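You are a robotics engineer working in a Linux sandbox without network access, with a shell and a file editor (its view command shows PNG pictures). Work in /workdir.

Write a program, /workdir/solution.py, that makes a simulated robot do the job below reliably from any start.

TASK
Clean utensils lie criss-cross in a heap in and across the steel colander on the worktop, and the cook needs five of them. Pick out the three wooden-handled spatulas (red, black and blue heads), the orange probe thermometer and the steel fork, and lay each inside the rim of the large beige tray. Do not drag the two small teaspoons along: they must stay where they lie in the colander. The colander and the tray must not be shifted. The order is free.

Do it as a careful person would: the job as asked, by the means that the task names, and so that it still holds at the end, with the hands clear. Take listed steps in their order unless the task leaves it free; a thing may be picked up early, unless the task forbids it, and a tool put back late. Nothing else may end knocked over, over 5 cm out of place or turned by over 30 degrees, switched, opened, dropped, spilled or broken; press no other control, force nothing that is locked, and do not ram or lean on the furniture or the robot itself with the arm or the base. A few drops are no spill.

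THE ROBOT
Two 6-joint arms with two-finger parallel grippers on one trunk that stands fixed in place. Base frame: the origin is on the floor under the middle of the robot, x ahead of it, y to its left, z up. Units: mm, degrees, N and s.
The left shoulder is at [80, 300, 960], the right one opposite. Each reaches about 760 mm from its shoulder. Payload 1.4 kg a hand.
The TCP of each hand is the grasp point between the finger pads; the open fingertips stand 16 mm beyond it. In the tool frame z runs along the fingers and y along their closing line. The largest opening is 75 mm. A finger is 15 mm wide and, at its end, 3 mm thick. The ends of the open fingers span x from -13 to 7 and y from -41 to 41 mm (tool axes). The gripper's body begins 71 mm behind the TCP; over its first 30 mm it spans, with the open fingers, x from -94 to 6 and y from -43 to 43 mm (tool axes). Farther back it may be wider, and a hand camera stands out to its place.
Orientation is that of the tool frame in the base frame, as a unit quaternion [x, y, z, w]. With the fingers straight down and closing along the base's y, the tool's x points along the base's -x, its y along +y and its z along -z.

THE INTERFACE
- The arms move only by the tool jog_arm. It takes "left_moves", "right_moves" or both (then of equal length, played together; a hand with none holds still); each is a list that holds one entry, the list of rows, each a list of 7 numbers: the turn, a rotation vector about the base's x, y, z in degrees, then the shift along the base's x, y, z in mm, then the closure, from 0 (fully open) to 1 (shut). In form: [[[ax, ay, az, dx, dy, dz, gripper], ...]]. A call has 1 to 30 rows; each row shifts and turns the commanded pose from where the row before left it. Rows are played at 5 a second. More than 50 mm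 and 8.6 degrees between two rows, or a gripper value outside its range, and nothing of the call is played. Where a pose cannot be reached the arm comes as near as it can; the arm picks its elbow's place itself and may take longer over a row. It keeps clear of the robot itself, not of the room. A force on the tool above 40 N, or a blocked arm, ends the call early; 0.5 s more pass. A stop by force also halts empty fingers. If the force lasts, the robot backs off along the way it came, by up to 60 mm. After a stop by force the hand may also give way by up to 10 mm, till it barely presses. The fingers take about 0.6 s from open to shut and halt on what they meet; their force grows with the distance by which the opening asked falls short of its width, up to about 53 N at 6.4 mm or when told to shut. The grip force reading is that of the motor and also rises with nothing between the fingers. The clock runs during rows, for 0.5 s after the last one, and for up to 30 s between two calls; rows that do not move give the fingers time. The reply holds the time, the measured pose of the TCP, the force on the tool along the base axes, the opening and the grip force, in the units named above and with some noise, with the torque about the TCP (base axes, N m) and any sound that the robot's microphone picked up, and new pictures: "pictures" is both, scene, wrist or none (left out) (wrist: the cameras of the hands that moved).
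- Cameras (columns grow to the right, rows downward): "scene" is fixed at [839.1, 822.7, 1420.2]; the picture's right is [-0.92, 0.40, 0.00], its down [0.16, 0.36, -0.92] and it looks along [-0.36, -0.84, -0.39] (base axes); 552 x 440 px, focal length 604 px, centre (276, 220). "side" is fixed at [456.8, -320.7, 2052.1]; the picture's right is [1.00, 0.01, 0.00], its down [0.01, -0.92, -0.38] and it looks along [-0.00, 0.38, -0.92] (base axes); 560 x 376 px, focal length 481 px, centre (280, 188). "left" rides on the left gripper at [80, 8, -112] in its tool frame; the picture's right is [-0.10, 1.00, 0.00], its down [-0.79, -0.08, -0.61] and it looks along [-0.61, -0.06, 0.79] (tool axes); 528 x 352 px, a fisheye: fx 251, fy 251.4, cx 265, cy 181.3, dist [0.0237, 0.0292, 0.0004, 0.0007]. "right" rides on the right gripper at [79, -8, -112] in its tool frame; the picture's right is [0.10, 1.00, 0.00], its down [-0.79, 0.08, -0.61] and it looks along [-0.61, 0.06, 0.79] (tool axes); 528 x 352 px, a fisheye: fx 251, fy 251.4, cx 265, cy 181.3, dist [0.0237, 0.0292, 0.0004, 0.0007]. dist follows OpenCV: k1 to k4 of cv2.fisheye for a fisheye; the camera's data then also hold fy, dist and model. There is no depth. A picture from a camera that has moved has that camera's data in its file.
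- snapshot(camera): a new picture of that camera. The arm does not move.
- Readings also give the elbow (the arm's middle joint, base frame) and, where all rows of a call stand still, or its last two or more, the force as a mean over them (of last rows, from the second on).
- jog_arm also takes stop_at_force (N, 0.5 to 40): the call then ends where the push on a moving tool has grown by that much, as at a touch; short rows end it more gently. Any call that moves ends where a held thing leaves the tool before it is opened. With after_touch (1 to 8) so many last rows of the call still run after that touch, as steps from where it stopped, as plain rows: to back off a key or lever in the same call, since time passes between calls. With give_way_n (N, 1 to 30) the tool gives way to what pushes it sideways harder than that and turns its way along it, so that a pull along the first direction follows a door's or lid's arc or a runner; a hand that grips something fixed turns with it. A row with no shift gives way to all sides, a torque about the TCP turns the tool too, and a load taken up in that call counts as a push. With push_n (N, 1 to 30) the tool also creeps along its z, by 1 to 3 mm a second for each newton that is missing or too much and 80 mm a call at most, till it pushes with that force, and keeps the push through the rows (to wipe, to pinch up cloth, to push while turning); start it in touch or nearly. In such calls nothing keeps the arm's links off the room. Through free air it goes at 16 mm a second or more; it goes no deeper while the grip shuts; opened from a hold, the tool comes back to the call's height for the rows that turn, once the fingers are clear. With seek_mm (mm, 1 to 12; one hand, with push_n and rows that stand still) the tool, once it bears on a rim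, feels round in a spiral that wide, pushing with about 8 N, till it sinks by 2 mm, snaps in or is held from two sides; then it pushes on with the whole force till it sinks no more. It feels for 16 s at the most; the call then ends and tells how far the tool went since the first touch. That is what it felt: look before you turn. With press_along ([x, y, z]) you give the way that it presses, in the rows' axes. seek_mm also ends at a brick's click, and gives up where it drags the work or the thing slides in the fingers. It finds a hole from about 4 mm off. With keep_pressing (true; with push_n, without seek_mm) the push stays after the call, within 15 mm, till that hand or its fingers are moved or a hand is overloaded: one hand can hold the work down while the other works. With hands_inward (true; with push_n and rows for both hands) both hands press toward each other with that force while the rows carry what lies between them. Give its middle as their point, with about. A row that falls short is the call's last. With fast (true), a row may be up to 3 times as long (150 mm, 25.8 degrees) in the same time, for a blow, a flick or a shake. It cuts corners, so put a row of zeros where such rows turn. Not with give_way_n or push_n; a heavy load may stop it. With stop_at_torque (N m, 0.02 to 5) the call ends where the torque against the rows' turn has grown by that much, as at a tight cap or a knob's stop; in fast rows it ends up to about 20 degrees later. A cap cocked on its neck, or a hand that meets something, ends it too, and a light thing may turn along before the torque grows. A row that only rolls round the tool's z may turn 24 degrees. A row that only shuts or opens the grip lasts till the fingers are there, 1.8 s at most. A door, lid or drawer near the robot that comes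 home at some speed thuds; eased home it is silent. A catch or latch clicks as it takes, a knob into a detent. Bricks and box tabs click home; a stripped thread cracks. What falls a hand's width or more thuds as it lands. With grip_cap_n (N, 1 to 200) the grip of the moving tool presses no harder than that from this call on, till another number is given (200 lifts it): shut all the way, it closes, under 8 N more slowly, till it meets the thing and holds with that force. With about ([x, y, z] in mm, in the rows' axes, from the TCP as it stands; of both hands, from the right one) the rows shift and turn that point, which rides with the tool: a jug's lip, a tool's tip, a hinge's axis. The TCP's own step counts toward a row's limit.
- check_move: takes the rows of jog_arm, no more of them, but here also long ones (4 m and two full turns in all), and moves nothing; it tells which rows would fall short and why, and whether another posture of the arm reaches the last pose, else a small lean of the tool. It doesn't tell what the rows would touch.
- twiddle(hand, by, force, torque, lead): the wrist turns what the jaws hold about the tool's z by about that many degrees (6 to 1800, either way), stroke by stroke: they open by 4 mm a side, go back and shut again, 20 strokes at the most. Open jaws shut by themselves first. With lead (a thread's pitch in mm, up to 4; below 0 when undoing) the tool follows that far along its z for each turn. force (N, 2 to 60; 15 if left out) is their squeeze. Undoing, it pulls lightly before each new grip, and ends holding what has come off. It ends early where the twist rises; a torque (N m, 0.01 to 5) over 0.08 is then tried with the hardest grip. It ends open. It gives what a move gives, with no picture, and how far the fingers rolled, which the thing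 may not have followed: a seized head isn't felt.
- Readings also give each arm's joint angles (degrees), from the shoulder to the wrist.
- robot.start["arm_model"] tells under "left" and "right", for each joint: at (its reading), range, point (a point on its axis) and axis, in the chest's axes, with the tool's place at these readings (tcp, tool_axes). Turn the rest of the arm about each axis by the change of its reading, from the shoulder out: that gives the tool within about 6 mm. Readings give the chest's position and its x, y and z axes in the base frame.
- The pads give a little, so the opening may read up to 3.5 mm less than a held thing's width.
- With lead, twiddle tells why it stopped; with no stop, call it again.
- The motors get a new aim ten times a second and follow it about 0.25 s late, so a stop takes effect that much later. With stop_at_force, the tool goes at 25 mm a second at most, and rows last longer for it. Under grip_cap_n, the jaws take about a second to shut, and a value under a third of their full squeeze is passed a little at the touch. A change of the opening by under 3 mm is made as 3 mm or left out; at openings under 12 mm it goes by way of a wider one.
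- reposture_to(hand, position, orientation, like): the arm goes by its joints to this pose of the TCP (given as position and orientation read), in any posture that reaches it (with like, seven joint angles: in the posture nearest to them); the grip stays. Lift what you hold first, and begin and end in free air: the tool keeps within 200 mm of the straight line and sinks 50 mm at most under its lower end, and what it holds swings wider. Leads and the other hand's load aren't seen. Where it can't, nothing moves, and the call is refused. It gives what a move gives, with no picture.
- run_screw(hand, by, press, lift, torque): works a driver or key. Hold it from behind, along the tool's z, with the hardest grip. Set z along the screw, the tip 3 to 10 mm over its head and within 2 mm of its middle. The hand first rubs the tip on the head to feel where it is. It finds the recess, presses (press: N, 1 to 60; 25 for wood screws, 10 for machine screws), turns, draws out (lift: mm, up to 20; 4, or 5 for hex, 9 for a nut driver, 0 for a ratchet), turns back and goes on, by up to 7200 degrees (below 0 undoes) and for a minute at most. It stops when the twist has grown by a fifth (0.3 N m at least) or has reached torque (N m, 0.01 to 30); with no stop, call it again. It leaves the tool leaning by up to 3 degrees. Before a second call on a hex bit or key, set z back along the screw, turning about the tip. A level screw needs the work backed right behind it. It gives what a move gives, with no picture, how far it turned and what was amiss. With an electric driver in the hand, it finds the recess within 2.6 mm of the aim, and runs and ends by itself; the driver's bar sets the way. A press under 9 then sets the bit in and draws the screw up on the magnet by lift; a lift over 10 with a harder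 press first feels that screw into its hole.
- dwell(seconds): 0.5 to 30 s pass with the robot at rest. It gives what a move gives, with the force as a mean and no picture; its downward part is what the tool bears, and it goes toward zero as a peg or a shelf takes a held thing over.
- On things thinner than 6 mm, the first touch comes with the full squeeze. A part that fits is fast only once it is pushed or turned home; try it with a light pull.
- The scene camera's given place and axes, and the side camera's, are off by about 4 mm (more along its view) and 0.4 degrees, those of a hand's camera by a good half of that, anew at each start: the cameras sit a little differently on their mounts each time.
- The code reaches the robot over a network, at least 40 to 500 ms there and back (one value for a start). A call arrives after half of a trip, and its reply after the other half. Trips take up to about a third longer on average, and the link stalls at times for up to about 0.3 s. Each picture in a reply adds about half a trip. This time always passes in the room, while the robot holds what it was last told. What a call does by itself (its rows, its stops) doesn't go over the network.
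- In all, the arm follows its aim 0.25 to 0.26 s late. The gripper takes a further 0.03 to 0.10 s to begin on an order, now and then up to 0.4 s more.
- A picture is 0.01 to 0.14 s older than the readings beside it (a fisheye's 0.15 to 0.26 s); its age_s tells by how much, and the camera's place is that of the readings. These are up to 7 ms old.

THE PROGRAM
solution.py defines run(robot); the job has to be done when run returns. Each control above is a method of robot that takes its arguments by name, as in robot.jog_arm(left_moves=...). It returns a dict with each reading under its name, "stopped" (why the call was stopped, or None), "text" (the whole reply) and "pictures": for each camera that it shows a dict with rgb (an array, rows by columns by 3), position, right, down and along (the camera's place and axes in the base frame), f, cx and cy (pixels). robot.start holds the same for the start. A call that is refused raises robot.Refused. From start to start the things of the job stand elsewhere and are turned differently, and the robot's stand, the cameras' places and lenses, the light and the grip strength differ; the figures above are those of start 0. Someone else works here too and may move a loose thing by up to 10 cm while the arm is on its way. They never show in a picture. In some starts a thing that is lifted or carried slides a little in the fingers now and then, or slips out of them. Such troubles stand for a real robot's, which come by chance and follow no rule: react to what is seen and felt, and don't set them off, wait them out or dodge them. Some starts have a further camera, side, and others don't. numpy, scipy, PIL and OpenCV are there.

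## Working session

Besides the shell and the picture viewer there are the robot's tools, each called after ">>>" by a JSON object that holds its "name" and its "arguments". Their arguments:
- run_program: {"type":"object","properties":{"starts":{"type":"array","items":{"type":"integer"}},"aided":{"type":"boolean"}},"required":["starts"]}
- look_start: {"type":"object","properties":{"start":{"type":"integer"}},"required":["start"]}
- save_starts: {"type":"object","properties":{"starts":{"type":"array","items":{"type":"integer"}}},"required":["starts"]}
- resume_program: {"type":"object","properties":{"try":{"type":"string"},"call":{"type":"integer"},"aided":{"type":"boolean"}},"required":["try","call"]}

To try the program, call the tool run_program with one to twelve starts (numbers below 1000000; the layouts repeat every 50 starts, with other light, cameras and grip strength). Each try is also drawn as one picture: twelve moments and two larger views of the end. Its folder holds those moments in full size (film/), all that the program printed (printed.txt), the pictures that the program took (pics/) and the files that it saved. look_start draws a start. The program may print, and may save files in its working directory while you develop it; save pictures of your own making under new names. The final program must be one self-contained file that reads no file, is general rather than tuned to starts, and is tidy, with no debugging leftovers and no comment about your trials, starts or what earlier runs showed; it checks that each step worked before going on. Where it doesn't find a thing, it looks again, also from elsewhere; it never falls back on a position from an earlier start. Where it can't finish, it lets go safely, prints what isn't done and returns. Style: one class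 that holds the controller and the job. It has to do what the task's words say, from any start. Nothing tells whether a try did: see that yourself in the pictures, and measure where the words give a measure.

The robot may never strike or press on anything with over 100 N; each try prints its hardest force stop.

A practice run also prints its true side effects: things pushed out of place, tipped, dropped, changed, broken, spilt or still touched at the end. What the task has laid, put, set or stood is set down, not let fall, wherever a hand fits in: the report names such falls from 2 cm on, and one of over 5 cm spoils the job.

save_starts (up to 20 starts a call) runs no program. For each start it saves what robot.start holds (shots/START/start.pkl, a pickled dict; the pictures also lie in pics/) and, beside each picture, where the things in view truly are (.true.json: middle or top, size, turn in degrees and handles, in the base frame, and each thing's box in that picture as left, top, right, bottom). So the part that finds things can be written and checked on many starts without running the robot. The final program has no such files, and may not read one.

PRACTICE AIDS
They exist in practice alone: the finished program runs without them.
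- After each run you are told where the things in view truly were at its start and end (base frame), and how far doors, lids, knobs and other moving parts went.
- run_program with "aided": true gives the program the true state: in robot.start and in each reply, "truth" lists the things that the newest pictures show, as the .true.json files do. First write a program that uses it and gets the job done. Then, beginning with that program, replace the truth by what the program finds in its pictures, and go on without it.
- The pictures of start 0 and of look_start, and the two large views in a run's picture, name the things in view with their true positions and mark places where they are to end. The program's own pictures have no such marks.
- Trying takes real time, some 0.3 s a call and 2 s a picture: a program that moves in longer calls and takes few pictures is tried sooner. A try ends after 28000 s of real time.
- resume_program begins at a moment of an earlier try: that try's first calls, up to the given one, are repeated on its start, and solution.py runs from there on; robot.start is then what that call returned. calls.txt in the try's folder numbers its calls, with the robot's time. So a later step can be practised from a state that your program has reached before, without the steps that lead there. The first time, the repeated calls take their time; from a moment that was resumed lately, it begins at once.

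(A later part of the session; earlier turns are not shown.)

```bash
cd /workdir/dev; cat src/c_see.py
```

```text
    # Seeing.

    def camera_pose(self, view, errors):
        if view.camera not in SIDE:
            return nudge(view.given, errors)
        mount = self.mounts[view.camera] @ displacement(errors[..., 18:])
        return true_forward(view.camera, view.joints, errors)[0] @ mount

    def camera_jacobian(self, view):
        """The camera's twist for a change of each of its errors."""
        errors, steps = self.errors[view.camera], ERRORS[view.camera] / 20
        return twist_between(self.camera_pose(view, errors), self.camera_pose(view, errors + np.diag(steps))).T / steps

    def make_view(self, camera, picture):
        image = cv2.GaussianBlur(picture['rgb'].astype(np.float32), (0, 0), 0.6)
        view = SimpleNamespace(camera=camera, lens=picture, image=image, maps=feature_maps(image), given=picture_pose(picture),
                               joints=self.joints(camera) if camera in SIDE else None, patches={})
        view.pose = self.camera_pose(view, self.errors[camera])
        robot = np.zeros(image.shape[:2], np.uint8)
        for hand in SIDE:
            spheres = moved(invert(view.pose), self.arm_spheres(hand, self.joints(hand), self.gap(hand)))
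            ranges = np.linalg.norm(spheres[:, :3], axis=-1)
            radii = picture['f'] * (spheres[:, 3] + (2.5 if hand == camera else 6)) / ranges
            for pixel, radius, ahead in zip(project(picture, spheres[:, :3]), radii, spheres[:, 2] > spheres[:, 3] + 30):
                if ahead:
                    cv2.circle(robot, tuple(np.clip(pixel, -9999, 9999).astype(int)), int(radius + 1), 1, -1)
        view.free = 1 - cv2.morphologyEx(robot, cv2.MORPH_CLOSE, np.ones((9, 9), np.uint8))
        view.free[:4], view.free[-4:], view.free[:, :4], view.free[:, -4:] = 0, 0, 0, 0
        return view

    def contour(self, view, part, poses):
        """A slab's edge at these poses: its points, their pixels, and the pixel step for 1 mm outward."""
        local = (invert(view.pose) @ poses).astype(np.float32)
        edge, outward = silhouette(*part, invert(local)[..., :3, 3].astype(np.float32))
        pixels = project(view.lens, apply(local, edge))
        return apply(poses.astype(np.float32), edge), pixels, project(view.lens, apply(local, edge + outward)) - pixels

    def uncovered(self, view, name):
        """The part of a picture that isn't taken by the robot or by a utensil that is nearer or easier to find."""
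        mask = view.free.copy()
        for other in UTENSILS:
            if other == name or other not in self.pose:
                continue
            easier = name not in (RED, BLUE) and UTENSILS.index(other) < list(SHAPES).index(name)
            if easier or name in self.pose and in_front(view.pose[:3, 3], self.pose[other], self.pose[name]):
                for part in template(other, 10):
                    _, pixels, steps = self.contour(view, part, self.pose[other])
                    if np.abs(pixels).max() < 2000:
                        cv2.fillPoly(mask, [(pixels + 2.5 * steps).astype(np.int32)], 0)
        return mask.astype(np.float32)

    def seen(self, view, name, mask, points, pixels):
        visible = sample(mask, pixels) > 0.99
        if name != COLANDER and COLANDER in self.pose:
            visible &= ~behind_bowl(self.pose[COLANDER], view.pose[:3, 3], points)
        return visible

    def evidence(self, name, poses, views, masks, blur):
        """For each pose, how much of the thing's outline the views confirm, and how much they could show."""
        support, shown = np.zeros((2, len(poses)))
        for view, mask in zip(views, masks):
            scale = view.lens['f'] / np.median(np.linalg.norm(poses[:, :3, 3] - view.pose[:3, 3], axis=-1))
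            width = max(blur * scale, 0.7 + blur / 6)
            parts = template(name, 24 if blur > 3 else 12)
            for part, share in zip(parts, SHARES[name]):
                slab = part[0]
                points, pixels, steps = self.contour(view, part, poses)
                if slab.kind in COLOURS:
                    colour = blurred(view, slab.kind, width)
                    value = sample(colour, pixels - min(2.5 + blur, slab.half - 2) * steps)
                    value -= (0.3 if slab.kind == 'black' else 0.8) * sample(colour, pixels + (2.5 + 1.5 * blur) * steps)
                else:
                    value = facing(sample(blurred(view, 'edge', width), pixels), steps)
                visible = self.seen(view, name, mask, points, pixels)
                support += share * (value * visible).mean(-1)
                shown += share * visible.mean(-1)
            if name in MARKS:
                kind, marks = MARKS[name]
                points = apply(poses.astype(np.float32), np.float32(marks[:, :3]))
                pixels = pixels_of(view, points)
                value = sample(blurred(view, kind, width), pixels)
                if kind == 'edge':
                    value = np.maximum(-facing(value, pixels_of(view, points + poses[:, None, :3, 0]) - pixels), 0)
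                support += (value * self.seen(view, name, mask, points, pixels)) @ marks[:, 3]
        return support, shown

    def search(self, name, views, seeds, blur):
        """Climbs from seed poses to the one that the views confirm best."""
        masks = [self.uncovered(view, name) for view in views]
        loose = np.array([1, 1, 1, 0.02, 0.008, 0.008]) if name in UTENSILS else np.array([1, 1, 0.5, 0, 0, 0.005])
        poses, count = seeds, 900 if len(seeds) > 1000 else 300
        while True:
            parts = [self.evidence(name, poses[k:k + 5000], views, masks, blur) for k in range(0, len(poses), 5000)]
            support, shown = np.concatenate(parts, -1)
            scores = support - CHANCE[name] / (0.7 + blur / 4) * shown - self.implausibility(name, poses)
            order = np.argsort(-scores)
            if blur < 1.3:
                k = order[0]
                return SimpleNamespace(pose=poses[k], score=scores[k], quality=support[k] / (shown[k] + 0.1), shown=shown[k])
            blur *= 0.8
            parents = poses[order[(self.rng.random(count) ** 2 * min(count / 10, len(poses))).astype(int)]]
            poses = parents @ displacement(self.scatter(blur * loose, count))

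    def scatter(self, spread, count):
        return self.rng.normal(0, spread, (count, 6)) * self.rng.random((count, 1))

    def implausibility(self, name, poses):
        """Things lie on or just over the worktop, and most likely upright."""
        height = poses[:, 2, 3] - WORKTOP
        if name not in UTENSILS:
            return ((height - (TRAY_FLOOR if name == TRAY else COLANDER_HEIGHT + 10)) / 80) ** 2
        return 0.1 * poses[:, 2, 1] ** 2 + (np.minimum(height, 0) / 30) ** 2

    def seeds(self, name, views):
        """Poses all over the worktop at which a thing may lie."""
        if name == COLANDER:
            x, y, z = grid(np.arange(300, 860, 10), np.arange(-600, 601, 10), WORKTOP + COLANDER_HEIGHT + np.array([0, 16]))
            return shift(x, y, z)
        if name == TRAY:
            x, y, heading = grid(np.arange(350, 780, 16), np.arange(-640, 641, 16), np.arange(-90, 90, 7.5))
            return shift(x, y, WORKTOP + TRAY_FLOOR) @ turn('z', heading)
        if name == FORK:
            heading, pitch, roll, x, y = self.rng.uniform((0, -45, -25, -170, -170), (360, 45, 25, 170, 170), (30000, 5)).T
            if np.linalg.norm((self.spot - self.pose[COLANDER][:3, 3])[:2]) > BOWL_RADIUS / 2:
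                return shift(self.spot[0] + x, self.spot[1] + y, WORKTOP + 10) @ turn('z', heading)
            return (self.pose[COLANDER] @ turn('z', heading) @ turn('y', pitch) @ turn('x', roll) @ shift(z=-FORK_SAG))[:12000]
        slab = SHAPES[name][1 if name in (RED, BLUE) else 0]
        points = self.rng.uniform(*WORKSPACE, (200000, 3)).astype(np.float32)
        votes = np.zeros(len(points))
        for view in views:
            pixels = pixels_of(view, points)
            votes += (sample(blurred(view, slab.kind, 3), pixels) - 0.3) * sample(self.uncovered(view, name), pixels)
        points = points[self.rng.choice(np.argsort(-votes - 0.3 * self.rng.random(len(votes)))[:1000], 15000)]
        heading, along = self.rng.uniform((0, slab.x0 + 25), (360, slab.x1 - 25), (len(points), 2)).T
        return frame(points) @ turn('z', heading) @ turn('y', self.rng.normal(0, 15, len(points))) @ shift(-along)

    def measure(self, view, name, mask, width):
        """Matches a thing's outline with the picture's edges: points, pixel normals, offsets and weights."""
        found = []
        for part in template(name, 7):
            points, pixels, steps = self.contour(view, part, self.pose[name])
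            visible = self.seen(view, name, mask, points, pixels)
            if visible.any():
                normals, scale = unit(steps[visible]), np.maximum(np.linalg.norm(steps[visible], axis=-1), 1)[:, None]
                offsets = np.arange(-int(5 * width * scale.max()) - 6, int(5 * width * scale.max()) + 7) / 2
                probes = pixels[visible, None] + offsets[:, None] * normals[:, None]
                along = normals[:, None, ::-1] * np.float32([1.2, -1.2])
                profile = sum(sample(view.image, probes + k * along) for k in (-1, 0, 1)) / 3
                slope = np.linalg.norm(profile[:, 4:-2] - profile[:, 2:-4], axis=-1)
                before, here, after = slope[:, :-2], slope[:, 1:-1], slope[:, 2:]
                peak = (here >= before) & (here > after) & (sample(mask, probes[:, 4:-4]) > 0.99)
                offsets = offsets[4:-4] + peak * 0.25 * (after - before) / np.maximum(2 * here - after - before, 1e-3)
                weights = peak * here**2 / (here**2 + 12**2) * np.exp(-0.5 * (offsets / (width * scale)) ** 2)
                if part[0].kind in COLOURS:
                    colour = sample(view.maps[part[0].kind], probes)
                    weights *= np.clip(colour[:, :-8] - colour[:, 8:] * (part[0].kind != 'black'), 0, 1)
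                total = weights.sum(-1)
                found.append((points[visible], normals, (weights * offsets).sum(-1) / (total + 1e-9),
                              total / (total + 0.3) / (1.5 * width * scale[:, 0]) ** 2))
        return [np.concatenate(column) for column in zip(*found)]

    def measure_patch(self, view, name, mask, width):
        """The same for the middle of a utensil's patch of colour."""
        if name not in view.patches:
            return []
        points = apply(self.pose[name], PATCHES[name][1][None])
        offsets = view.patches[name] - project(view.lens, apply(invert(view.pose), points))[0]
        noise = 8 * view.lens['f'] / np.linalg.norm(points - view.pose[:3, 3])
        return points.repeat(2, 0), np.eye(2), offsets, np.full(2, 1 / (noise**2 + offsets @ offsets / width))

    def find_patch(self, name, views):
        """Matches a utensil's patch of colour across views whose cameras may still be off by degrees."""
        kind, middle = PATCHES[name]
        points, votes, matches = self.rng.uniform(*WORKSPACE, (100000, 3)), 0, []
        for view in views:
            patches = cv2.morphologyEx((view.maps[kind] > 0.5) * view.free, cv2.MORPH_CLOSE, np.ones((7, 7), np.uint8))
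            _, _, stats, centres = cv2.connectedComponentsWithStats(patches)
            large = 1 + np.argsort(-stats[1:, cv2.CC_STAT_AREA])[:6]
            local = apply(invert(view.pose), points)
            area = stats[large, cv2.CC_STAT_AREA] * (local**2).sum(-1, keepdims=True) / view.lens['f'] ** 2
            spread = view.lens['f'] * (0.08 if view.camera in SIDE else 0.02)
            miss = ((project(view.lens, local)[:, None] - centres[large]) ** 2).sum(-1) / spread**2
            fits = np.exp(-(miss + np.log(area / 2200) ** 2) / 2)
            votes = votes + fits.max(-1, initial=0)
            matches.append((fits, centres[large]))
        best = np.argmax(votes)
        for view, (fits, centres) in zip(views, matches):
            view.patches.pop(name, None)
            if fits[best].max(initial=0) > 0.08:
                view.patches[name] = centres[fits[best].argmax()]
        return frame(points[best] - middle) if sum(name in view.patches for view in views) >= 2 else None

    def update(self, views, names, measure, widths):
        """One iterated filter step on the errors of arms and cameras and the poses of the things."""
        size, errors, poses = len(self.covariance), dict(self.errors), dict(self.pose)
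        prior = block_diag(np.linalg.inv(self.covariance), *[np.diag(VIEW_ERRORS**-2.0)] * len(views))
        masks = [{name: self.uncovered(view, name) for name in names} for view in views]
        change = np.zeros(len(prior))
        for width in widths:
            normal, gradient = prior.copy(), -prior @ change
            for k, view in enumerate(views):
                camera, own = self.camera_jacobian(view), size + 6 * k + np.arange(6)
                for name in names:
                    match = measure(view, name, masks[k][name], width)
                    if not match:
                        continue
                    points, normals, offsets, weights = match
                    probes = project(view.lens, apply(invert(view.pose), points + 0.1 * np.eye(4, 3)[:, None]))
                    pull = 10 * ((probes[:3] - probes[3]) * normals).sum(-1).T
                    by_camera = -np.hstack([pull, np.cross(points - view.pose[:3, 3], pull)])
                    rows = np.hstack([by_camera @ camera, by_camera, pull, np.cross(points - self.pose[name][:3, 3], pull)])
                    columns = np.r_[self.block[view.camera], own, self.block[name]]
                    normal[np.ix_(columns, columns)] += rows.T @ (rows * weights[:, None])
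                    gradient[columns] += rows.T @ (weights * offsets)
            change += np.linalg.solve(normal, gradient)
            self.errors = {camera: errors[camera] + change[self.block[camera]] for camera in errors}
            self.pose = {name: nudge(poses[name], change[self.block[name]]) for name in poses}
            for view, own in zip(views, change[size:].reshape(-1, 6)):
                view.pose = nudge(self.camera_pose(view, self.errors[view.camera]), own)
        self.covariance = np.linalg.inv(normal)[:size, :size]

    def assume(self, name, pose, spread=None, about=np.eye(4)):
        """Starts a thing's estimate anew, with a spread that is given in a frame that rides on it."""
        block, local = self.block[name], pose @ about
        axes = block_diag(local[:3, :3], local[:3, :3])
        axes[:3, 3:] = np.cross(local[:3, :3].T, (pose - local)[:3, 3]).T
        self.pose[name] = pose
        self.covariance[block], self.covariance[:, block] = 0, 0
        self.covariance[np.ix_(block, block)] = axes * (NEW_SPREAD[name] if spread is None else spread) ** 2 @ axes.T

    def tie_to_hand(self, play):
        """Puts the held utensil's estimate where the hand has it, with the arm's errors and some play between the pads."""
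        held, steps = self.held, ARM_ERRORS / 20
        poses = true_forward(held.hand, self.joints(held.hand), self.errors[held.hand] + np.diag(steps))[0] @ invert(held.hold)
        self.assume(held.name, self.tool(held.hand) @ invert(held.hold), play * HELD_SPREAD, pinch(held.hold))
        link = np.eye(len(self.covariance))
        link[np.ix_(self.block[held.name], self.block[held.hand])] = twist_between(self.pose[held.name], poses).T / steps
        self.covariance = link @ self.covariance @ link.T

    def loosen(self, names, millimetres):
        for name in names:
            self.covariance[self.block[name], self.block[name]] += (NEW_SPREAD[name] / 15 * millimetres) ** 2

    def look(self, cameras):
        """Takes pictures once the arms stand still."""
        self.state = self.robot.dwell(seconds=0.5)
        return [self.make_view(camera, self.robot.snapshot(camera=camera)['pictures'][camera]) for camera in cameras]

    def register(self, views):
        """Ties views from arms that aren't calibrated yet to one another by the utensils' patches of colour."""
        for name in PATCHES:
            pose = self.find_patch(name, views)
            if pose is not None:
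                self.assume(name, pose, np.r_[60, 60, 60, 0.01, 0.01, 0.01])
        self.update(views, list(self.pose), self.measure_patch, (100, 100, 30, 10, 3, 3))
        places = {name: apply(pose, PATCHES[name][1][None])[0] for name, pose in self.pose.items()}
        self.pose = {}
        return places

    def judge(self, name, views, pose):
        support, shown = self.evidence(name, pose[None], views, [self.uncovered(view, name) for view in views], 1.2)
        return SimpleNamespace(pose=pose, score=support[0] - CHANCE[name] * shown[0], quality=support[0] / (shown[0] + 0.1), shown=shown[0])

    def find_slip(self, views, expected):
        """How the held utensil has slid or turned between the pads, as a change of its pose."""
        name, about, slip = self.held.name, pinch(self.held.hold), np.zeros(6)
        masks = [self.uncovered(view, name) for view in views]
        for spread, blur in ((6, 4), (2, 2.5), (0.8, 1.5)):
            slips = np.vstack([np.zeros(6), slip + self.scatter(spread, 1500) * (1, 0.3, 1, 1, 1, 0.3)])
            changes = about @ displacement(slips * HELD_SPREAD) @ invert(about)
            support, shown = self.evidence(name, expected @ changes, views, masks, blur)
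            best = np.argmax(support - CHANCE[name] * shown - 0.1 * np.linalg.norm(slips, axis=-1))
            slip = slips[best]
        return changes[best]

    def locate(self, name, views, expected, wanted):
        """Whether the views confirm a thing, or None if they don't show it. A wanted one is looked for elsewhere."""
        if wanted and self.held and self.held.name == name:
            slip, wanted = self.find_slip(views, expected[name]), False
            self.pose[name], expected[name] = self.pose[name] @ slip, expected[name] @ slip
        old = self.judge(name, views, expected[name]) if name in expected else None
        if old and old.shown < 0.4:
            return None
        if wanted and (not old or old.quality < CHANCE[name] + 0.25):
            found = [self.search(name, views, old.pose @ displacement(self.scatter(NEW_SPREAD[name], 1500)), 5)] if old else []
            if not old or found[0].quality < CHANCE[name] + 0.25:
                found.append(self.search(name, views, self.seeds(name, views), 8))
            new = max(found, key=lambda result: result.score)
            if new.quality > CHANCE[name] + 0.15 and new.shown > 0.5 and (not old or new.score > old.score + 0.12 * old.shown):
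                if old and name not in UTENSILS:
                    self.carry_along(name, new.pose, expected)
                self.assume(name, new.pose)
                return True
        return bool(old and old.quality > CHANCE[name])

    def carry_along(self, container, pose, expected):
        """Shifts the estimates of what lies in a container that has turned up elsewhere."""
        for name in UTENSILS:
            if (name in self.pose and not (self.held and self.held.name == name)
                    and np.linalg.norm((self.pose[name] - self.pose[container])[:3, 3]) < COLANDER_REACH):
                expected[name] = pose @ invert(self.pose[container]) @ self.pose[name]
                self.assume(name, expected[name])

    def digest(self, views, wanted=()):
        """Brings all estimates up to date, and tells for each thing whether the views confirm it."""
        self.loosen([name for name in self.pose if name in UTENSILS], 0.7)
        self.loosen([name for name in self.pose if name not in UTENSILS], 0.3)
        if self.held:
            self.tie_to_hand(1 if self.held.name in wanted else 0.5)
        saved = self.errors, self.pose, self.covariance
        self.update(views, list(self.pose), self.measure, (4, 3, 2.2, 1.6, 1.2))
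        expected = self.pose
        self.errors, self.pose, self.covariance = saved
        order = sorted(SHAPES, key=lambda name: name in UTENSILS or name not in expected)
        seen = {name: self.locate(name, views, expected, name in wanted) for name in order if name in expected or name in wanted}
        self.update(views, [name for name in seen if seen[name]], self.measure, (4, 3, 2.2, 1.6, 1.2, 1, 1))
        if self.held:
            self.held.hold = invert(self.pose[self.held.name]) @ self.tool(self.held.hand)
        return seen
```

```bash
cd /workdir/dev; cat src/d_plan.py src/e_move.py
```

```text
    # Planning.

    def tool(self, hand, joints=None):
        """True pose of the TCP at these joint readings, or at the present ones."""
        return true_forward(hand, self.joints(hand) if joints is None else joints, self.errors[hand])[0]

    def readings_for(self, hand, poses):
        """Joint readings that truly bring the TCP to these poses, and the reach to spare."""
        errors = self.errors[hand]
        joints, reach = inverse(hand, invert(root_error(hand, errors)) @ poses @ frame(-errors[15:18]))
        return joints - joint_errors(joints - errors[:6], errors), reach

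    def solve(self, hand, poses):
        """Joint readings for these poses, and their slack, below 0 if out of reach. Setbacks call for more of it."""
        joints, reach = self.readings_for(hand, poses)
        free = np.minimum(joints - JOINT_LIMITS[:, 0], JOINT_LIMITS[:, 1] - joints).min(-1)
        return joints, np.minimum(free - 2, reach / 2 - 1.5) - self.failures.get(self.target, 0) % 3

    def eased(self, hand, poses):
        """These poses, with the fingers tipped outward by the few degrees that a stretched arm may need."""
        joints, reach = self.readings_for(hand, poses)
        across = arm_plane(-SIDE[hand] * np.radians(joints[..., 0]))[1]
        tip = np.clip(SPARE_REACH - reach, 0, 25)[..., None] / (WRIST + WRIST_TO_TCP[2])
        return nudge(poses, np.concatenate([0 * across, -tip * across], -1))

    def arm_spheres(self, hand, joints, gap, load=None, errors=None):
        pose, middles = true_forward(hand, joints, self.errors[hand] if errors is None else errors)
        spheres = gripper_spheres(gap) if load is None else np.vstack([gripper_spheres(gap), load])
        arm = np.concatenate([middles, np.full(middles.shape[:-1] + (1,), 46.0)], -1)
        return np.concatenate([moved(pose, spheres), arm], -2).astype(np.float32)

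    def arms_gap(self, hand, joints, others):
        """Gap between the arms as the robot reckons it from its readings. It halts them where this is small."""
        these, those = (self.arm_spheres(arm, angles, 30, errors=0 * ARM_ERRORS) for arm, angles in ((hand, joints), (OTHER[hand], others)))
        thick = these[..., 3].reshape(-1, these.shape[-2])[0] > 8
        return sphere_gap(these[..., thick, :], those[..., thick, :])

    def clearance(self, spheres, skip=(), ground=np.inf):
        """Smallest gap between each set of spheres and the scene, whose ground is no higher than given."""
        points = spheres[..., :3]
        if TRAY not in self.pose or COLANDER not in self.pose:
            return (points[..., 2] - spheres[..., 3] - np.where(points[..., 0] > 230, WORKTOP + HEAP_HEIGHT, 0)).min(-1)
        local = {name: apply(invert(pose).astype(np.float32), points) for name, pose in self.pose.items()
                 if name not in skip}
        floor, stand = self.pose[TRAY][2, 3], self.pose[COLANDER][2, 3] - COLANDER_HEIGHT
        by_colander = np.hypot(local[COLANDER][..., 0], local[COLANDER][..., 1]) < 2 * COLANDER_REACH
        level = np.minimum(np.where(by_colander, max(stand, floor + 5), floor + 5), ground)
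        over_tray = beyond_outline(SHAPES[TRAY][0], local[TRAY]) < 0
        gaps = np.where(over_tray, local[TRAY][..., 2], points[..., 2] - level)
        for name in local:
            gaps = np.minimum(gaps, distance(name, local[name]))
        return (gaps - spheres[..., 3]).min(-1)

    def lowest(self, name):
        spheres = moved(self.pose[name], utensil_spheres(name))
        return (spheres[:, 2] - spheres[:, 3]).min()

    def grasps(self, hand, name, grip):
        """Ways to take a utensil where it lies: the tool's pose in its frame before and after closing, and the cost."""
        low = np.array([grip.first, -grip.roll, -grip.skew, -30, -1])
        high = np.array([grip.last, grip.roll, grip.skew, 90, 9])
        tries = np.c_[self.rng.uniform(low, high, (15000, 5)), self.rng.choice((0, 180), 15000)]
        ground, found = self.lowest(name), np.zeros((0, 8))
        for spread in (0.08, 0.05, 0.03, 0.02, 0.01, 0):
            tries = tries[self.solve(hand, self.pose[name] @ hold_pose(*tries.T))[1] > 0][:700]
            if len(tries):
                poses = self.pose[name] @ hold_pose(*tries.T)
                stages = self.eased(hand, np.stack([backed_off(poses, APPROACH / 3), backed_off(poses, APPROACH), shift(z=LIFT) @ poses]))
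                joints, slack = self.solve(hand, np.concatenate([poses[None], stages]))
                room = self.clearance(self.arm_spheres(hand, joints[:3], opening(grip.width)), ground=ground).min(0)
                costs = hold_costs(name, grip, *tries.T) + 12 * shortfall(room, 9) + 2 * shortfall(slack[0], 8)
                found = np.vstack([found, np.c_[tries, costs + 100 * (slack.min(0) < 0), room]])
            if not len(found):
                break
            tries = found[self.rng.choice(np.argsort(found[:, 6])[:30], 900), :6]
            tries[:, :5] = np.clip(self.rng.normal(tries[:, :5], spread * (high - low)), low, high)
        found = found[(found[:, 6] < 100) & (found[:, 7] > 0)]
        found = found[np.argsort(found[:, 6] + 5 * self.rng.random(len(found)))[:300]]
        along, roll, skew, lean, depth, flip, costs, _ = found.T
        return hold_pose(along, roll, skew, lean, depth, flip), hold_pose(along, roll, 0, lean, depth, flip), costs

    def slots(self, name):
        """Level poses on the tray's floor for a utensil, with their costs. Spatulas keep to three lanes."""
        spheres, long = utensil_spheres(name), name not in (THERMOMETER, FORK)
        headings = np.add.outer((0, 180), np.arange(-12, 13, 3)) if long else np.arange(0, 360, 10)
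        x, y, heading = grid(np.arange(-84, 85, 14), np.arange(-100, 101, 4), headings)
        slots = shift(x, y) @ turn('z', heading)
        inside = -(beyond_outline(SHAPES[TRAY][0], apply(slots, spheres[:, :3])) + spheres[:, 3]).max(-1) - TRAY_WALL
        able = inside > 2
        slots, inside, y, askew = self.pose[TRAY] @ slots[able], inside[able], y[able], np.abs(np.sin(np.radians(heading[able])))
        costs = 4 * shortfall(inside, 10) + 2 * askew
        if long:
            away = unit((self.pose[TRAY] - self.pose[COLANDER])[:3, 3] * [1, 1, 0])
            costs += (80 - (slots - self.pose[TRAY])[:, :3, 3] @ away) / 50
            costs += np.minimum((np.abs(y[:, None] - TRAY_LANES).min(-1) / 5) ** 2 + (askew / 0.05) ** 2, 10)
            costs += 4 * ((np.abs(y) < 40) & (slots[:, 0, 0] < 0))
        lying = moved(slots @ shift(z=-SHAPES[name][0].z0), utensil_spheres(name, 1 if name == THERMOMETER else 2))
        height = np.zeros(len(slots))
        for other in UTENSILS:
            if other in self.pose and other != name:
                room = (distance(other, apply(invert(self.pose[other]), lying[..., :3])) - lying[..., 3]).min(-1)
                costs += np.where(room < 3, 100 if other == THERMOMETER else 20, 3 * shortfall(room, 12))
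                height = np.where(room < 3, np.maximum(height, 2 * SHAPES[other][0].z1), height)
        return slots @ shift(z=height), costs

    def placement(self, hand, name, width, holds, costs):
        """The cheapest way to lay a utensil down from one of these holds.

        The hand may come down steeper or flatter than it holds the utensil, which then pivots between the
        pads as its lower end meets the floor."""
        index, bank, pivot = grid(np.arange(len(holds)), np.arange(-28, 29, 7), np.arange(-40, 41, 8))
        roll = bank - roll_of(holds)[index]
        rests = turn('x', roll) @ holds[index] @ pivoted(pivot)
        fingers, load = gripper_spheres(release_gap(width)), utensil_spheres(name)
        height = np.maximum(TIP_GAP + depth_below(rests, fingers), depth_below(turn('x', roll), load))
        fall = height + SHAPES[name][0].z0
        costs = (costs[index] + (bank / 22) ** 2 + np.minimum((roll / 20) ** 2, 8) + np.abs(pivot) / 16
                 + (pivot != 0) * (1 + ((bank - roll) / 15) ** 2) + np.minimum((np.maximum(fall - 11, 0) / 2.5) ** 2, fall / 2))
        rests = shift(z=height) @ rests
        tips = np.array([(SHAPES[name][0].x0, 0, 0), (SHAPES[name][1].x1, 0, 0)])
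        swings = apply(invert(holds[index] @ pivoted(pivot)), tips) - apply(invert(holds[index]), tips)
        end = (swings @ rests[:, 2, :3, None])[..., 0].argmax(-1)
        swing = swings[np.arange(len(end)), end]
        slots, slot_costs = self.slots(name)
        if not len(costs):
            return None
        rest = self.rng.choice(len(costs), 100000, p=softmin(costs, 2.5))
        slot = self.rng.choice(len(slots), len(rest), p=softmin(slot_costs, 3.0))
        rest, slot = np.divmod(np.unique(rest * len(slots) + slot), len(slots))
        poses = slots[slot] @ rests[rest]
        hovers = shift(z=HOVER) @ poses @ frame(swing[rest])
        joints, slack = self.solve(hand, np.stack([poses, hovers, backed_off(poses, APPROACH)]))
        slack = slack.min(0)
        totals = costs[rest] + slot_costs[slot] + 2 * shortfall(slack, 7)
        if self.held:
            totals += np.linalg.norm((joints[1] - self.joints(hand)) * JOINT_WEIGHTS, axis=-1).clip(0, 100) / 40
        order = np.argsort(np.where(slack > 0, totals, np.inf))[:min((slack > 0).sum(), 8000)]
        best = None
        for batch in (order[k:k + 400] for k in range(0, len(order), 400)):
            if best and totals[batch[0]] >= best.cost:
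                break
            spheres = self.arm_spheres(hand, joints[:2, batch], release_gap(width))
            spheres[..., 2] += 6 * (spheres[..., 3] < 3.5)
            room = self.clearance(spheres, skip=[name]).min(0)
            final = np.where(room > 3, totals[batch] + 10 * shortfall(room, 8), np.inf)
            if final.min() < (best.cost if best else np.inf):
                k = batch[final.argmin()]
                best = SimpleNamespace(cost=final.min(), index=index[rest[k]], pose=poses[k], hover=hovers[k], pivot=pivot[rest[k]],
                                       tip=tips[end[rest[k]]],
                                       slot=slots[slot[k]], dbg=(bank[rest[k]], roll[rest[k]], fall[rest[k]], costs[rest[k]], slot_costs[slot[k]], slack[k], room[final.argmin()]))
        return best

    def plan_pick(self, name):
        """The cheapest grasp, counting what it takes to lay the utensil down from it or to hand it over."""
        plans = []
        for hand in SIDE:
            for grip in GRIPS[name]:
                entries, holds, costs = self.grasps(hand, name, grip)
                if len(costs) and costs.min() < min([plan.cost for plan in plans], default=np.inf):
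                    direct = self.placement(hand, name, grip.width, holds, costs)
                    cost, k = (direct.cost, direct.index) if direct else (100 + costs.min(), costs.argmin())
                    for j in np.r_[costs.argmin(), self.rng.choice(len(costs), 4)]:
                        if costs[j] + HANDOVER_COST < min([cost] + [plan.cost for plan in plans]):
                            swap = self.plan_handover(hand, name, holds[j], grip.width)
                            if swap and costs[j] + swap.cost < cost:
                                cost, k = costs[j] + swap.cost, j
                                break
                    plans.append(SimpleNamespace(hand=hand, cost=cost, entry=entries[k], hold=holds[k], width=grip.width, dbg=costs[k]))
        return min(plans, key=lambda plan: plan.cost, default=None)

    def plan_handover(self, giver, name, held, width):
        """Where the hands can meet, and how the other one takes the utensil, to lay it down or else to give it back."""
        plans = []
        for grip in GRIPS[name]:
            if not plans or plans[0].cost > HANDOVER_COST + grip.cost + 2:
                plans += filter(None, [self.plan_meeting(giver, name, held, width, grip)])
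        return min(plans, key=lambda plan: plan.cost, default=None)

    def plan_meeting(self, giver, name, held, width, grip):
        taker, count = OTHER[giver], 60000
        along, roll, lean, flip = grid(np.linspace(grip.first, grip.last, 9), (-20, 0, 20), np.arange(-20, 71, 10), (0, 180))
        holds = hold_pose(along, roll, 0, lean, PAD_DEPTH - 1, flip)
        fingers = moved(held, gripper_spheres(width + 16))
        apart = np.min([sphere_gap(moved(backed_off(holds, way), gripper_spheres(opening(grip.width))), fingers) for way in (0, APPROACH)], 0)
        insecure = hold_costs(name, grip, along, roll, 0, lean, PAD_DEPTH - 1, flip) + 4 * shortfall(apart, 50)
        appeal = insecure + ((lean - 33) / 15) ** 2 + 100 * (apart < 10)
        if appeal.min() > 50:
            return None
        index = self.rng.choice(len(holds), count, p=softmin(appeal, 2.0))
        middle = np.clip(self.pose[TRAY][:3, 3] + [-30, 0, 180], (440, -170, 0), (600, 170, np.inf))
        offset, tilt = self.rng.normal(0, (90, 130, 45), (count, 3)), self.rng.normal(0, 20, (2, count))
        meetings = frame(middle + offset) @ turn('z', self.rng.uniform(0, 360, count)) @ turn('y', tilt[0]) @ turn('x', tilt[1])
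        (giving, spare), (taking, slack) = (self.solve(hand, np.stack([poses, backed_off(poses, APPROACH)]))
                                            for hand, poses in ((giver, meetings @ held), (taker, meetings @ holds[index])))
        slack = np.minimum(spare, slack).min(0)
        costs = insecure[index] + 6 * shortfall(slack, 12) + ((offset / (150, 200, 150)) ** 2).sum(-1) + ((tilt / 40) ** 2).sum(0)
        k = np.argsort(np.where(slack > 3, costs, np.inf))[:min((slack > 3).sum(), 1000)]
        if not len(k):
            return None
        one = self.arm_spheres(giver, giving[0, k], width + 16, moved(invert(held), utensil_spheres(name)))
        two = self.arm_spheres(taker, taking[1, k], opening(grip.width))
        room = np.minimum(self.clearance(one, skip=[name]), self.clearance(two, skip=[name]))
        gaps = np.min([self.arms_gap(giver, giving[i, k], taking[j, k]) for i, j in ((0, 0), (0, 1), (1, 0))], 0)
        costs[k] += 6 * shortfall(gaps, 50)
        k = k[(room > 30) & (sphere_gap(one, two) > 8) & (gaps > 12)]
        k = k[np.argsort(costs[k])]
        k = k[np.unique(index[k], return_index=True)[1]]
        if not len(k):
            return None
        place = self.placement(taker, name, grip.width, holds[index[k]], costs[k])
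        cost, k = (place.cost, k[place.index]) if place else (costs[k].min() + 2 * HANDOVER_COST, k[costs[k].argmin()])
        return SimpleNamespace(hand=taker, cost=cost + HANDOVER_COST - 2, entry=holds[index[k]], hold=holds[index[k]],
                               width=grip.width, meeting=giving[0, k], dbg=(meetings[k, :3, 3], apart[index[k]], slack[k], self.arms_gap(giver, giving[0, k], taking[0, k])))

    def room(self, hand, joints):
        """Clearance of an arm and its load at these joint readings, also from the other arm."""
        load = moved(invert(self.held.hold), utensil_spheres(self.held.name)) if self.holds(hand) else None
        spheres = self.arm_spheres(hand, joints, self.gap(hand), load)
        room = self.clearance(spheres, skip=[self.held.name] if self.holds(hand) else ())
        other = self.arm_spheres(OTHER[hand], self.joints(OTHER[hand]), self.gap(OTHER[hand]))
        room = np.minimum(room, sphere_gap(spheres, other[other[:, 3] > 8]))
        return np.minimum(room, self.arms_gap(hand, joints, self.joints(OTHER[hand])))

    def route(self, hand, goal):
        """Joint readings at the corners of a clear way to the goal."""
        ends = np.stack([self.joints(hand), goal])
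        first, last = self.room(hand, ends)
        blend = np.maximum(1 - np.abs(np.linspace(0, 3, 31)[:, None] - np.arange(4)), 0)
        paths = np.linspace(*ends, 4)[None]
        for spread in (20, 20, 12, 12, 6, 6, 0):
            joints = blend @ paths
            way = np.cumsum(np.linalg.norm(np.diff(joints, axis=1, prepend=joints[:, :1]) * JOINT_WEIGHTS * 3, axis=-1), -1)
            need = np.minimum(MARGIN, np.minimum(first + 0.2 * way, last + 0.2 * (way[:, -1:] - way)))
            room = self.room(hand, joints)
            lack = np.maximum(need - room, 0)
            order = np.argsort(way[:, -1] / 30 + lack.sum(-1) + 3 * lack.max(-1))
            if lack[order[0]].max() < 2 and (len(paths) == 1 or spread < 20) or not spread:
                break
            paths = paths[np.r_[order[0], self.rng.choice(order[:6], 59)]]
            noise = self.rng.normal(0, spread, (59, 2, 6)) * self.rng.random((59, 1, 1)) + self.rng.normal(0, spread / 2, (59, 1, 6))
            paths[1:, 1:3] += noise / JOINT_WEIGHTS
            paths[1:, 1:3] = np.clip(paths[1:, 1:3], JOINT_LIMITS[:, 0] + [4, 4, 28, 4, 4, 4], JOINT_LIMITS[:, 1] - 4)
        if room[order[0]].min() < min(first - 2, last - 2, 8):
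            raise RuntimeError('no clear way for the %s arm' % hand)
        return paths[order[0], 1:]

    def vantage(self, hand, target, reach, before=()):
        """Joint readings at which the hand's camera looks down on a point, from another side than before."""
        low, high = JOINT_LIMITS[:, 0] + [70, 40, 28, 5, 10, 5], JOINT_LIMITS[:, 1] - [90, 20, 30, 5, 10, 5]
        tries = self.rng.uniform(low, high, (40000, 6))
        for spread in (8, 4, 0):
            cameras = self.tool(hand, tries) @ self.mounts[hand]
            sight, local = target - cameras[:, :3, 3], apply(invert(cameras), target[None])[:, 0]
            across, down = np.degrees(np.arctan2(local[:, :2], local[:, 2:])).T
            costs = ((across / 15) ** 2 + ((down + 22) / 6) ** 2 + (np.log(np.linalg.norm(sight, axis=-1) / reach) / 0.2) ** 2
                     + 12 * (1 + unit(sight)[:, 2]) + np.linalg.norm((tries - self.joints(hand)) * JOINT_WEIGHTS, axis=-1) / 150)
            for view in before:
                costs += 4 * np.exp(((unit(sight) @ unit(target - view.pose[:3, 3])) - 1) / 0.08)
            best = np.argsort(costs)[:400]
            wrists = forward(hand, tries[best])[0][:, :3, 3]
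            costs = costs[best] + np.maximum(MARGIN + 10 - self.room(hand, tries[best]), 0) + np.maximum(220 - wrists[:, 0], 0)
            best = tries[best[np.argsort(costs)[:20]]]
            tries = np.clip(self.rng.normal(best, spread / JOINT_WEIGHTS, (200, 20, 6)).reshape(-1, 6), low, high)
        return best[0]

    def refuge(self):
        """Joint readings at which the held utensil comes as near as it can to the tray's floor."""
        hand, low, high = self.held.hand, JOINT_LIMITS[:, 0] + [4, 4, 28, 4, 4, 4], JOINT_LIMITS[:, 1] - 4
        tries = self.rng.uniform(low, high, (60000, 6))
        for spread in (16, 12, 12, 8, 8, 6, 4, 3, 2, 1, 0):
            ends = apply(invert(self.pose[TRAY]) @ self.tool(hand, tries) @ invert(self.held.hold), np.array([(-100.0, 0, 0), (100, 0, 0)]))
            costs = np.maximum(np.linalg.norm(ends[..., :2].mean(-2), axis=-1), 40) + 2 * np.abs(ends[..., 2]).max(-1)
            best = np.argsort(costs)[:500]
            costs = costs[best] + 8 * np.maximum(4 - self.room(hand, tries[best]), 0)
            best = tries[best[np.argsort(costs)[:20]]]
            tries = np.clip(np.vstack([best, *self.rng.normal(best, spread / JOINT_WEIGHTS, (24, 20, 6))]), low, high)
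        return best[0]

    # Moving.

    def jog(self, hand, steps, **options):
        rows = [[*map(float, step), float(self.closure[hand])] for step in steps]
        for k in range(0, len(rows), 30):
            self.state = self.robot.jog_arm(**{hand + '_moves': [rows[k:k + 30]]}, **options)
            if self.state['stopped']:
                raise RuntimeError('the %s arm was stopped: %s' % (hand, self.state['stopped']))

    def set_gap(self, hand, gap, force=FIRM):
        self.closure[hand] = 1 - gap / FULL_GAP
        self.jog(hand, np.zeros((3, 6)), grip_cap_n=force)

    def follow(self, hand, corners, pace):
        """Moves from the present joint readings through these, by about pace mm a row.

        Friction keeps a joint behind its command, so the command leads it in the way that it goes.
        A command that was out of reach stays where it is, so the next move starts from there."""
        corners = np.vstack([self.unreached.pop(hand, self.joints(hand)), corners])
        joints = np.vstack([np.linspace(a, b, 60) for a, b in zip(corners, corners[1:])])
        poses = forward(hand, joints)[0]
        steps = twist_between(poses[:-1], poses[1:])
        sizes = np.max([np.linalg.norm(steps[:, :3], axis=-1), 270 * np.linalg.norm(steps[:, 3:], axis=-1),
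                        3 * np.abs(np.diff(joints, axis=0)).max(-1)], 0)
        way = np.r_[0, np.cumsum(sizes + 1e-9)]
        marks = np.linspace(0, way[-1], 2 + int(way[-1] / pace))
        joints = np.stack([np.interp(marks, way, angles) for angles in joints.T], -1)
        leads = [self.lead[hand]]
        for change in np.diff(joints, axis=0):
            leads.append(np.clip(leads[-1] + change, -JOINT_PLAY, JOINT_PLAY))
        self.lead[hand] = leads[-1]
        poses = forward(hand, joints + leads)[0]
        steps = twist_between(poses[:-1], poses[1:])
        self.jog(hand, np.vstack([np.c_[np.degrees(steps[:, 3:]), steps[:, :3]], np.zeros(6)]))
        if 'out of reach' in self.state['text']:
            self.unreached[hand] = corners[-1]

    def travel(self, hand, goal):
        for _ in range(3):
            if np.abs(goal - self.joints(hand)).max() < 2.5:
                return
            self.follow(hand, self.route(hand, goal), 26)

    def glide(self, hand, pose, pace=8):
        """Moves the TCP straight to a true pose, or as near as the joints allow."""
        start = self.tool(hand)
        poses = self.eased(hand, nudge(start, np.linspace(0, 1, 5)[1:, None] * twist_between(start, pose)))
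        self.follow(hand, np.clip(self.solve(hand, poses)[0], *JOINT_LIMITS.T), pace)

    def settle(self, hand, legs, tolerances):
        """Glides through poses and corrects the last one. The joints stick and slip, so each correction is partial."""
        for pose in legs:
            self.glide(hand, pose)
        for tolerance in tolerances:
            miss = twist_between(self.tool(hand), self.eased(hand, legs[-1]))
            if np.linalg.norm(miss * [1, 1, 1, 60, 60, 60]) < tolerance:
                return
            self.glide(hand, nudge(self.tool(hand), 0.65 * miss))
        raise RuntimeError('the %s hand did not get to its place' % hand)
```

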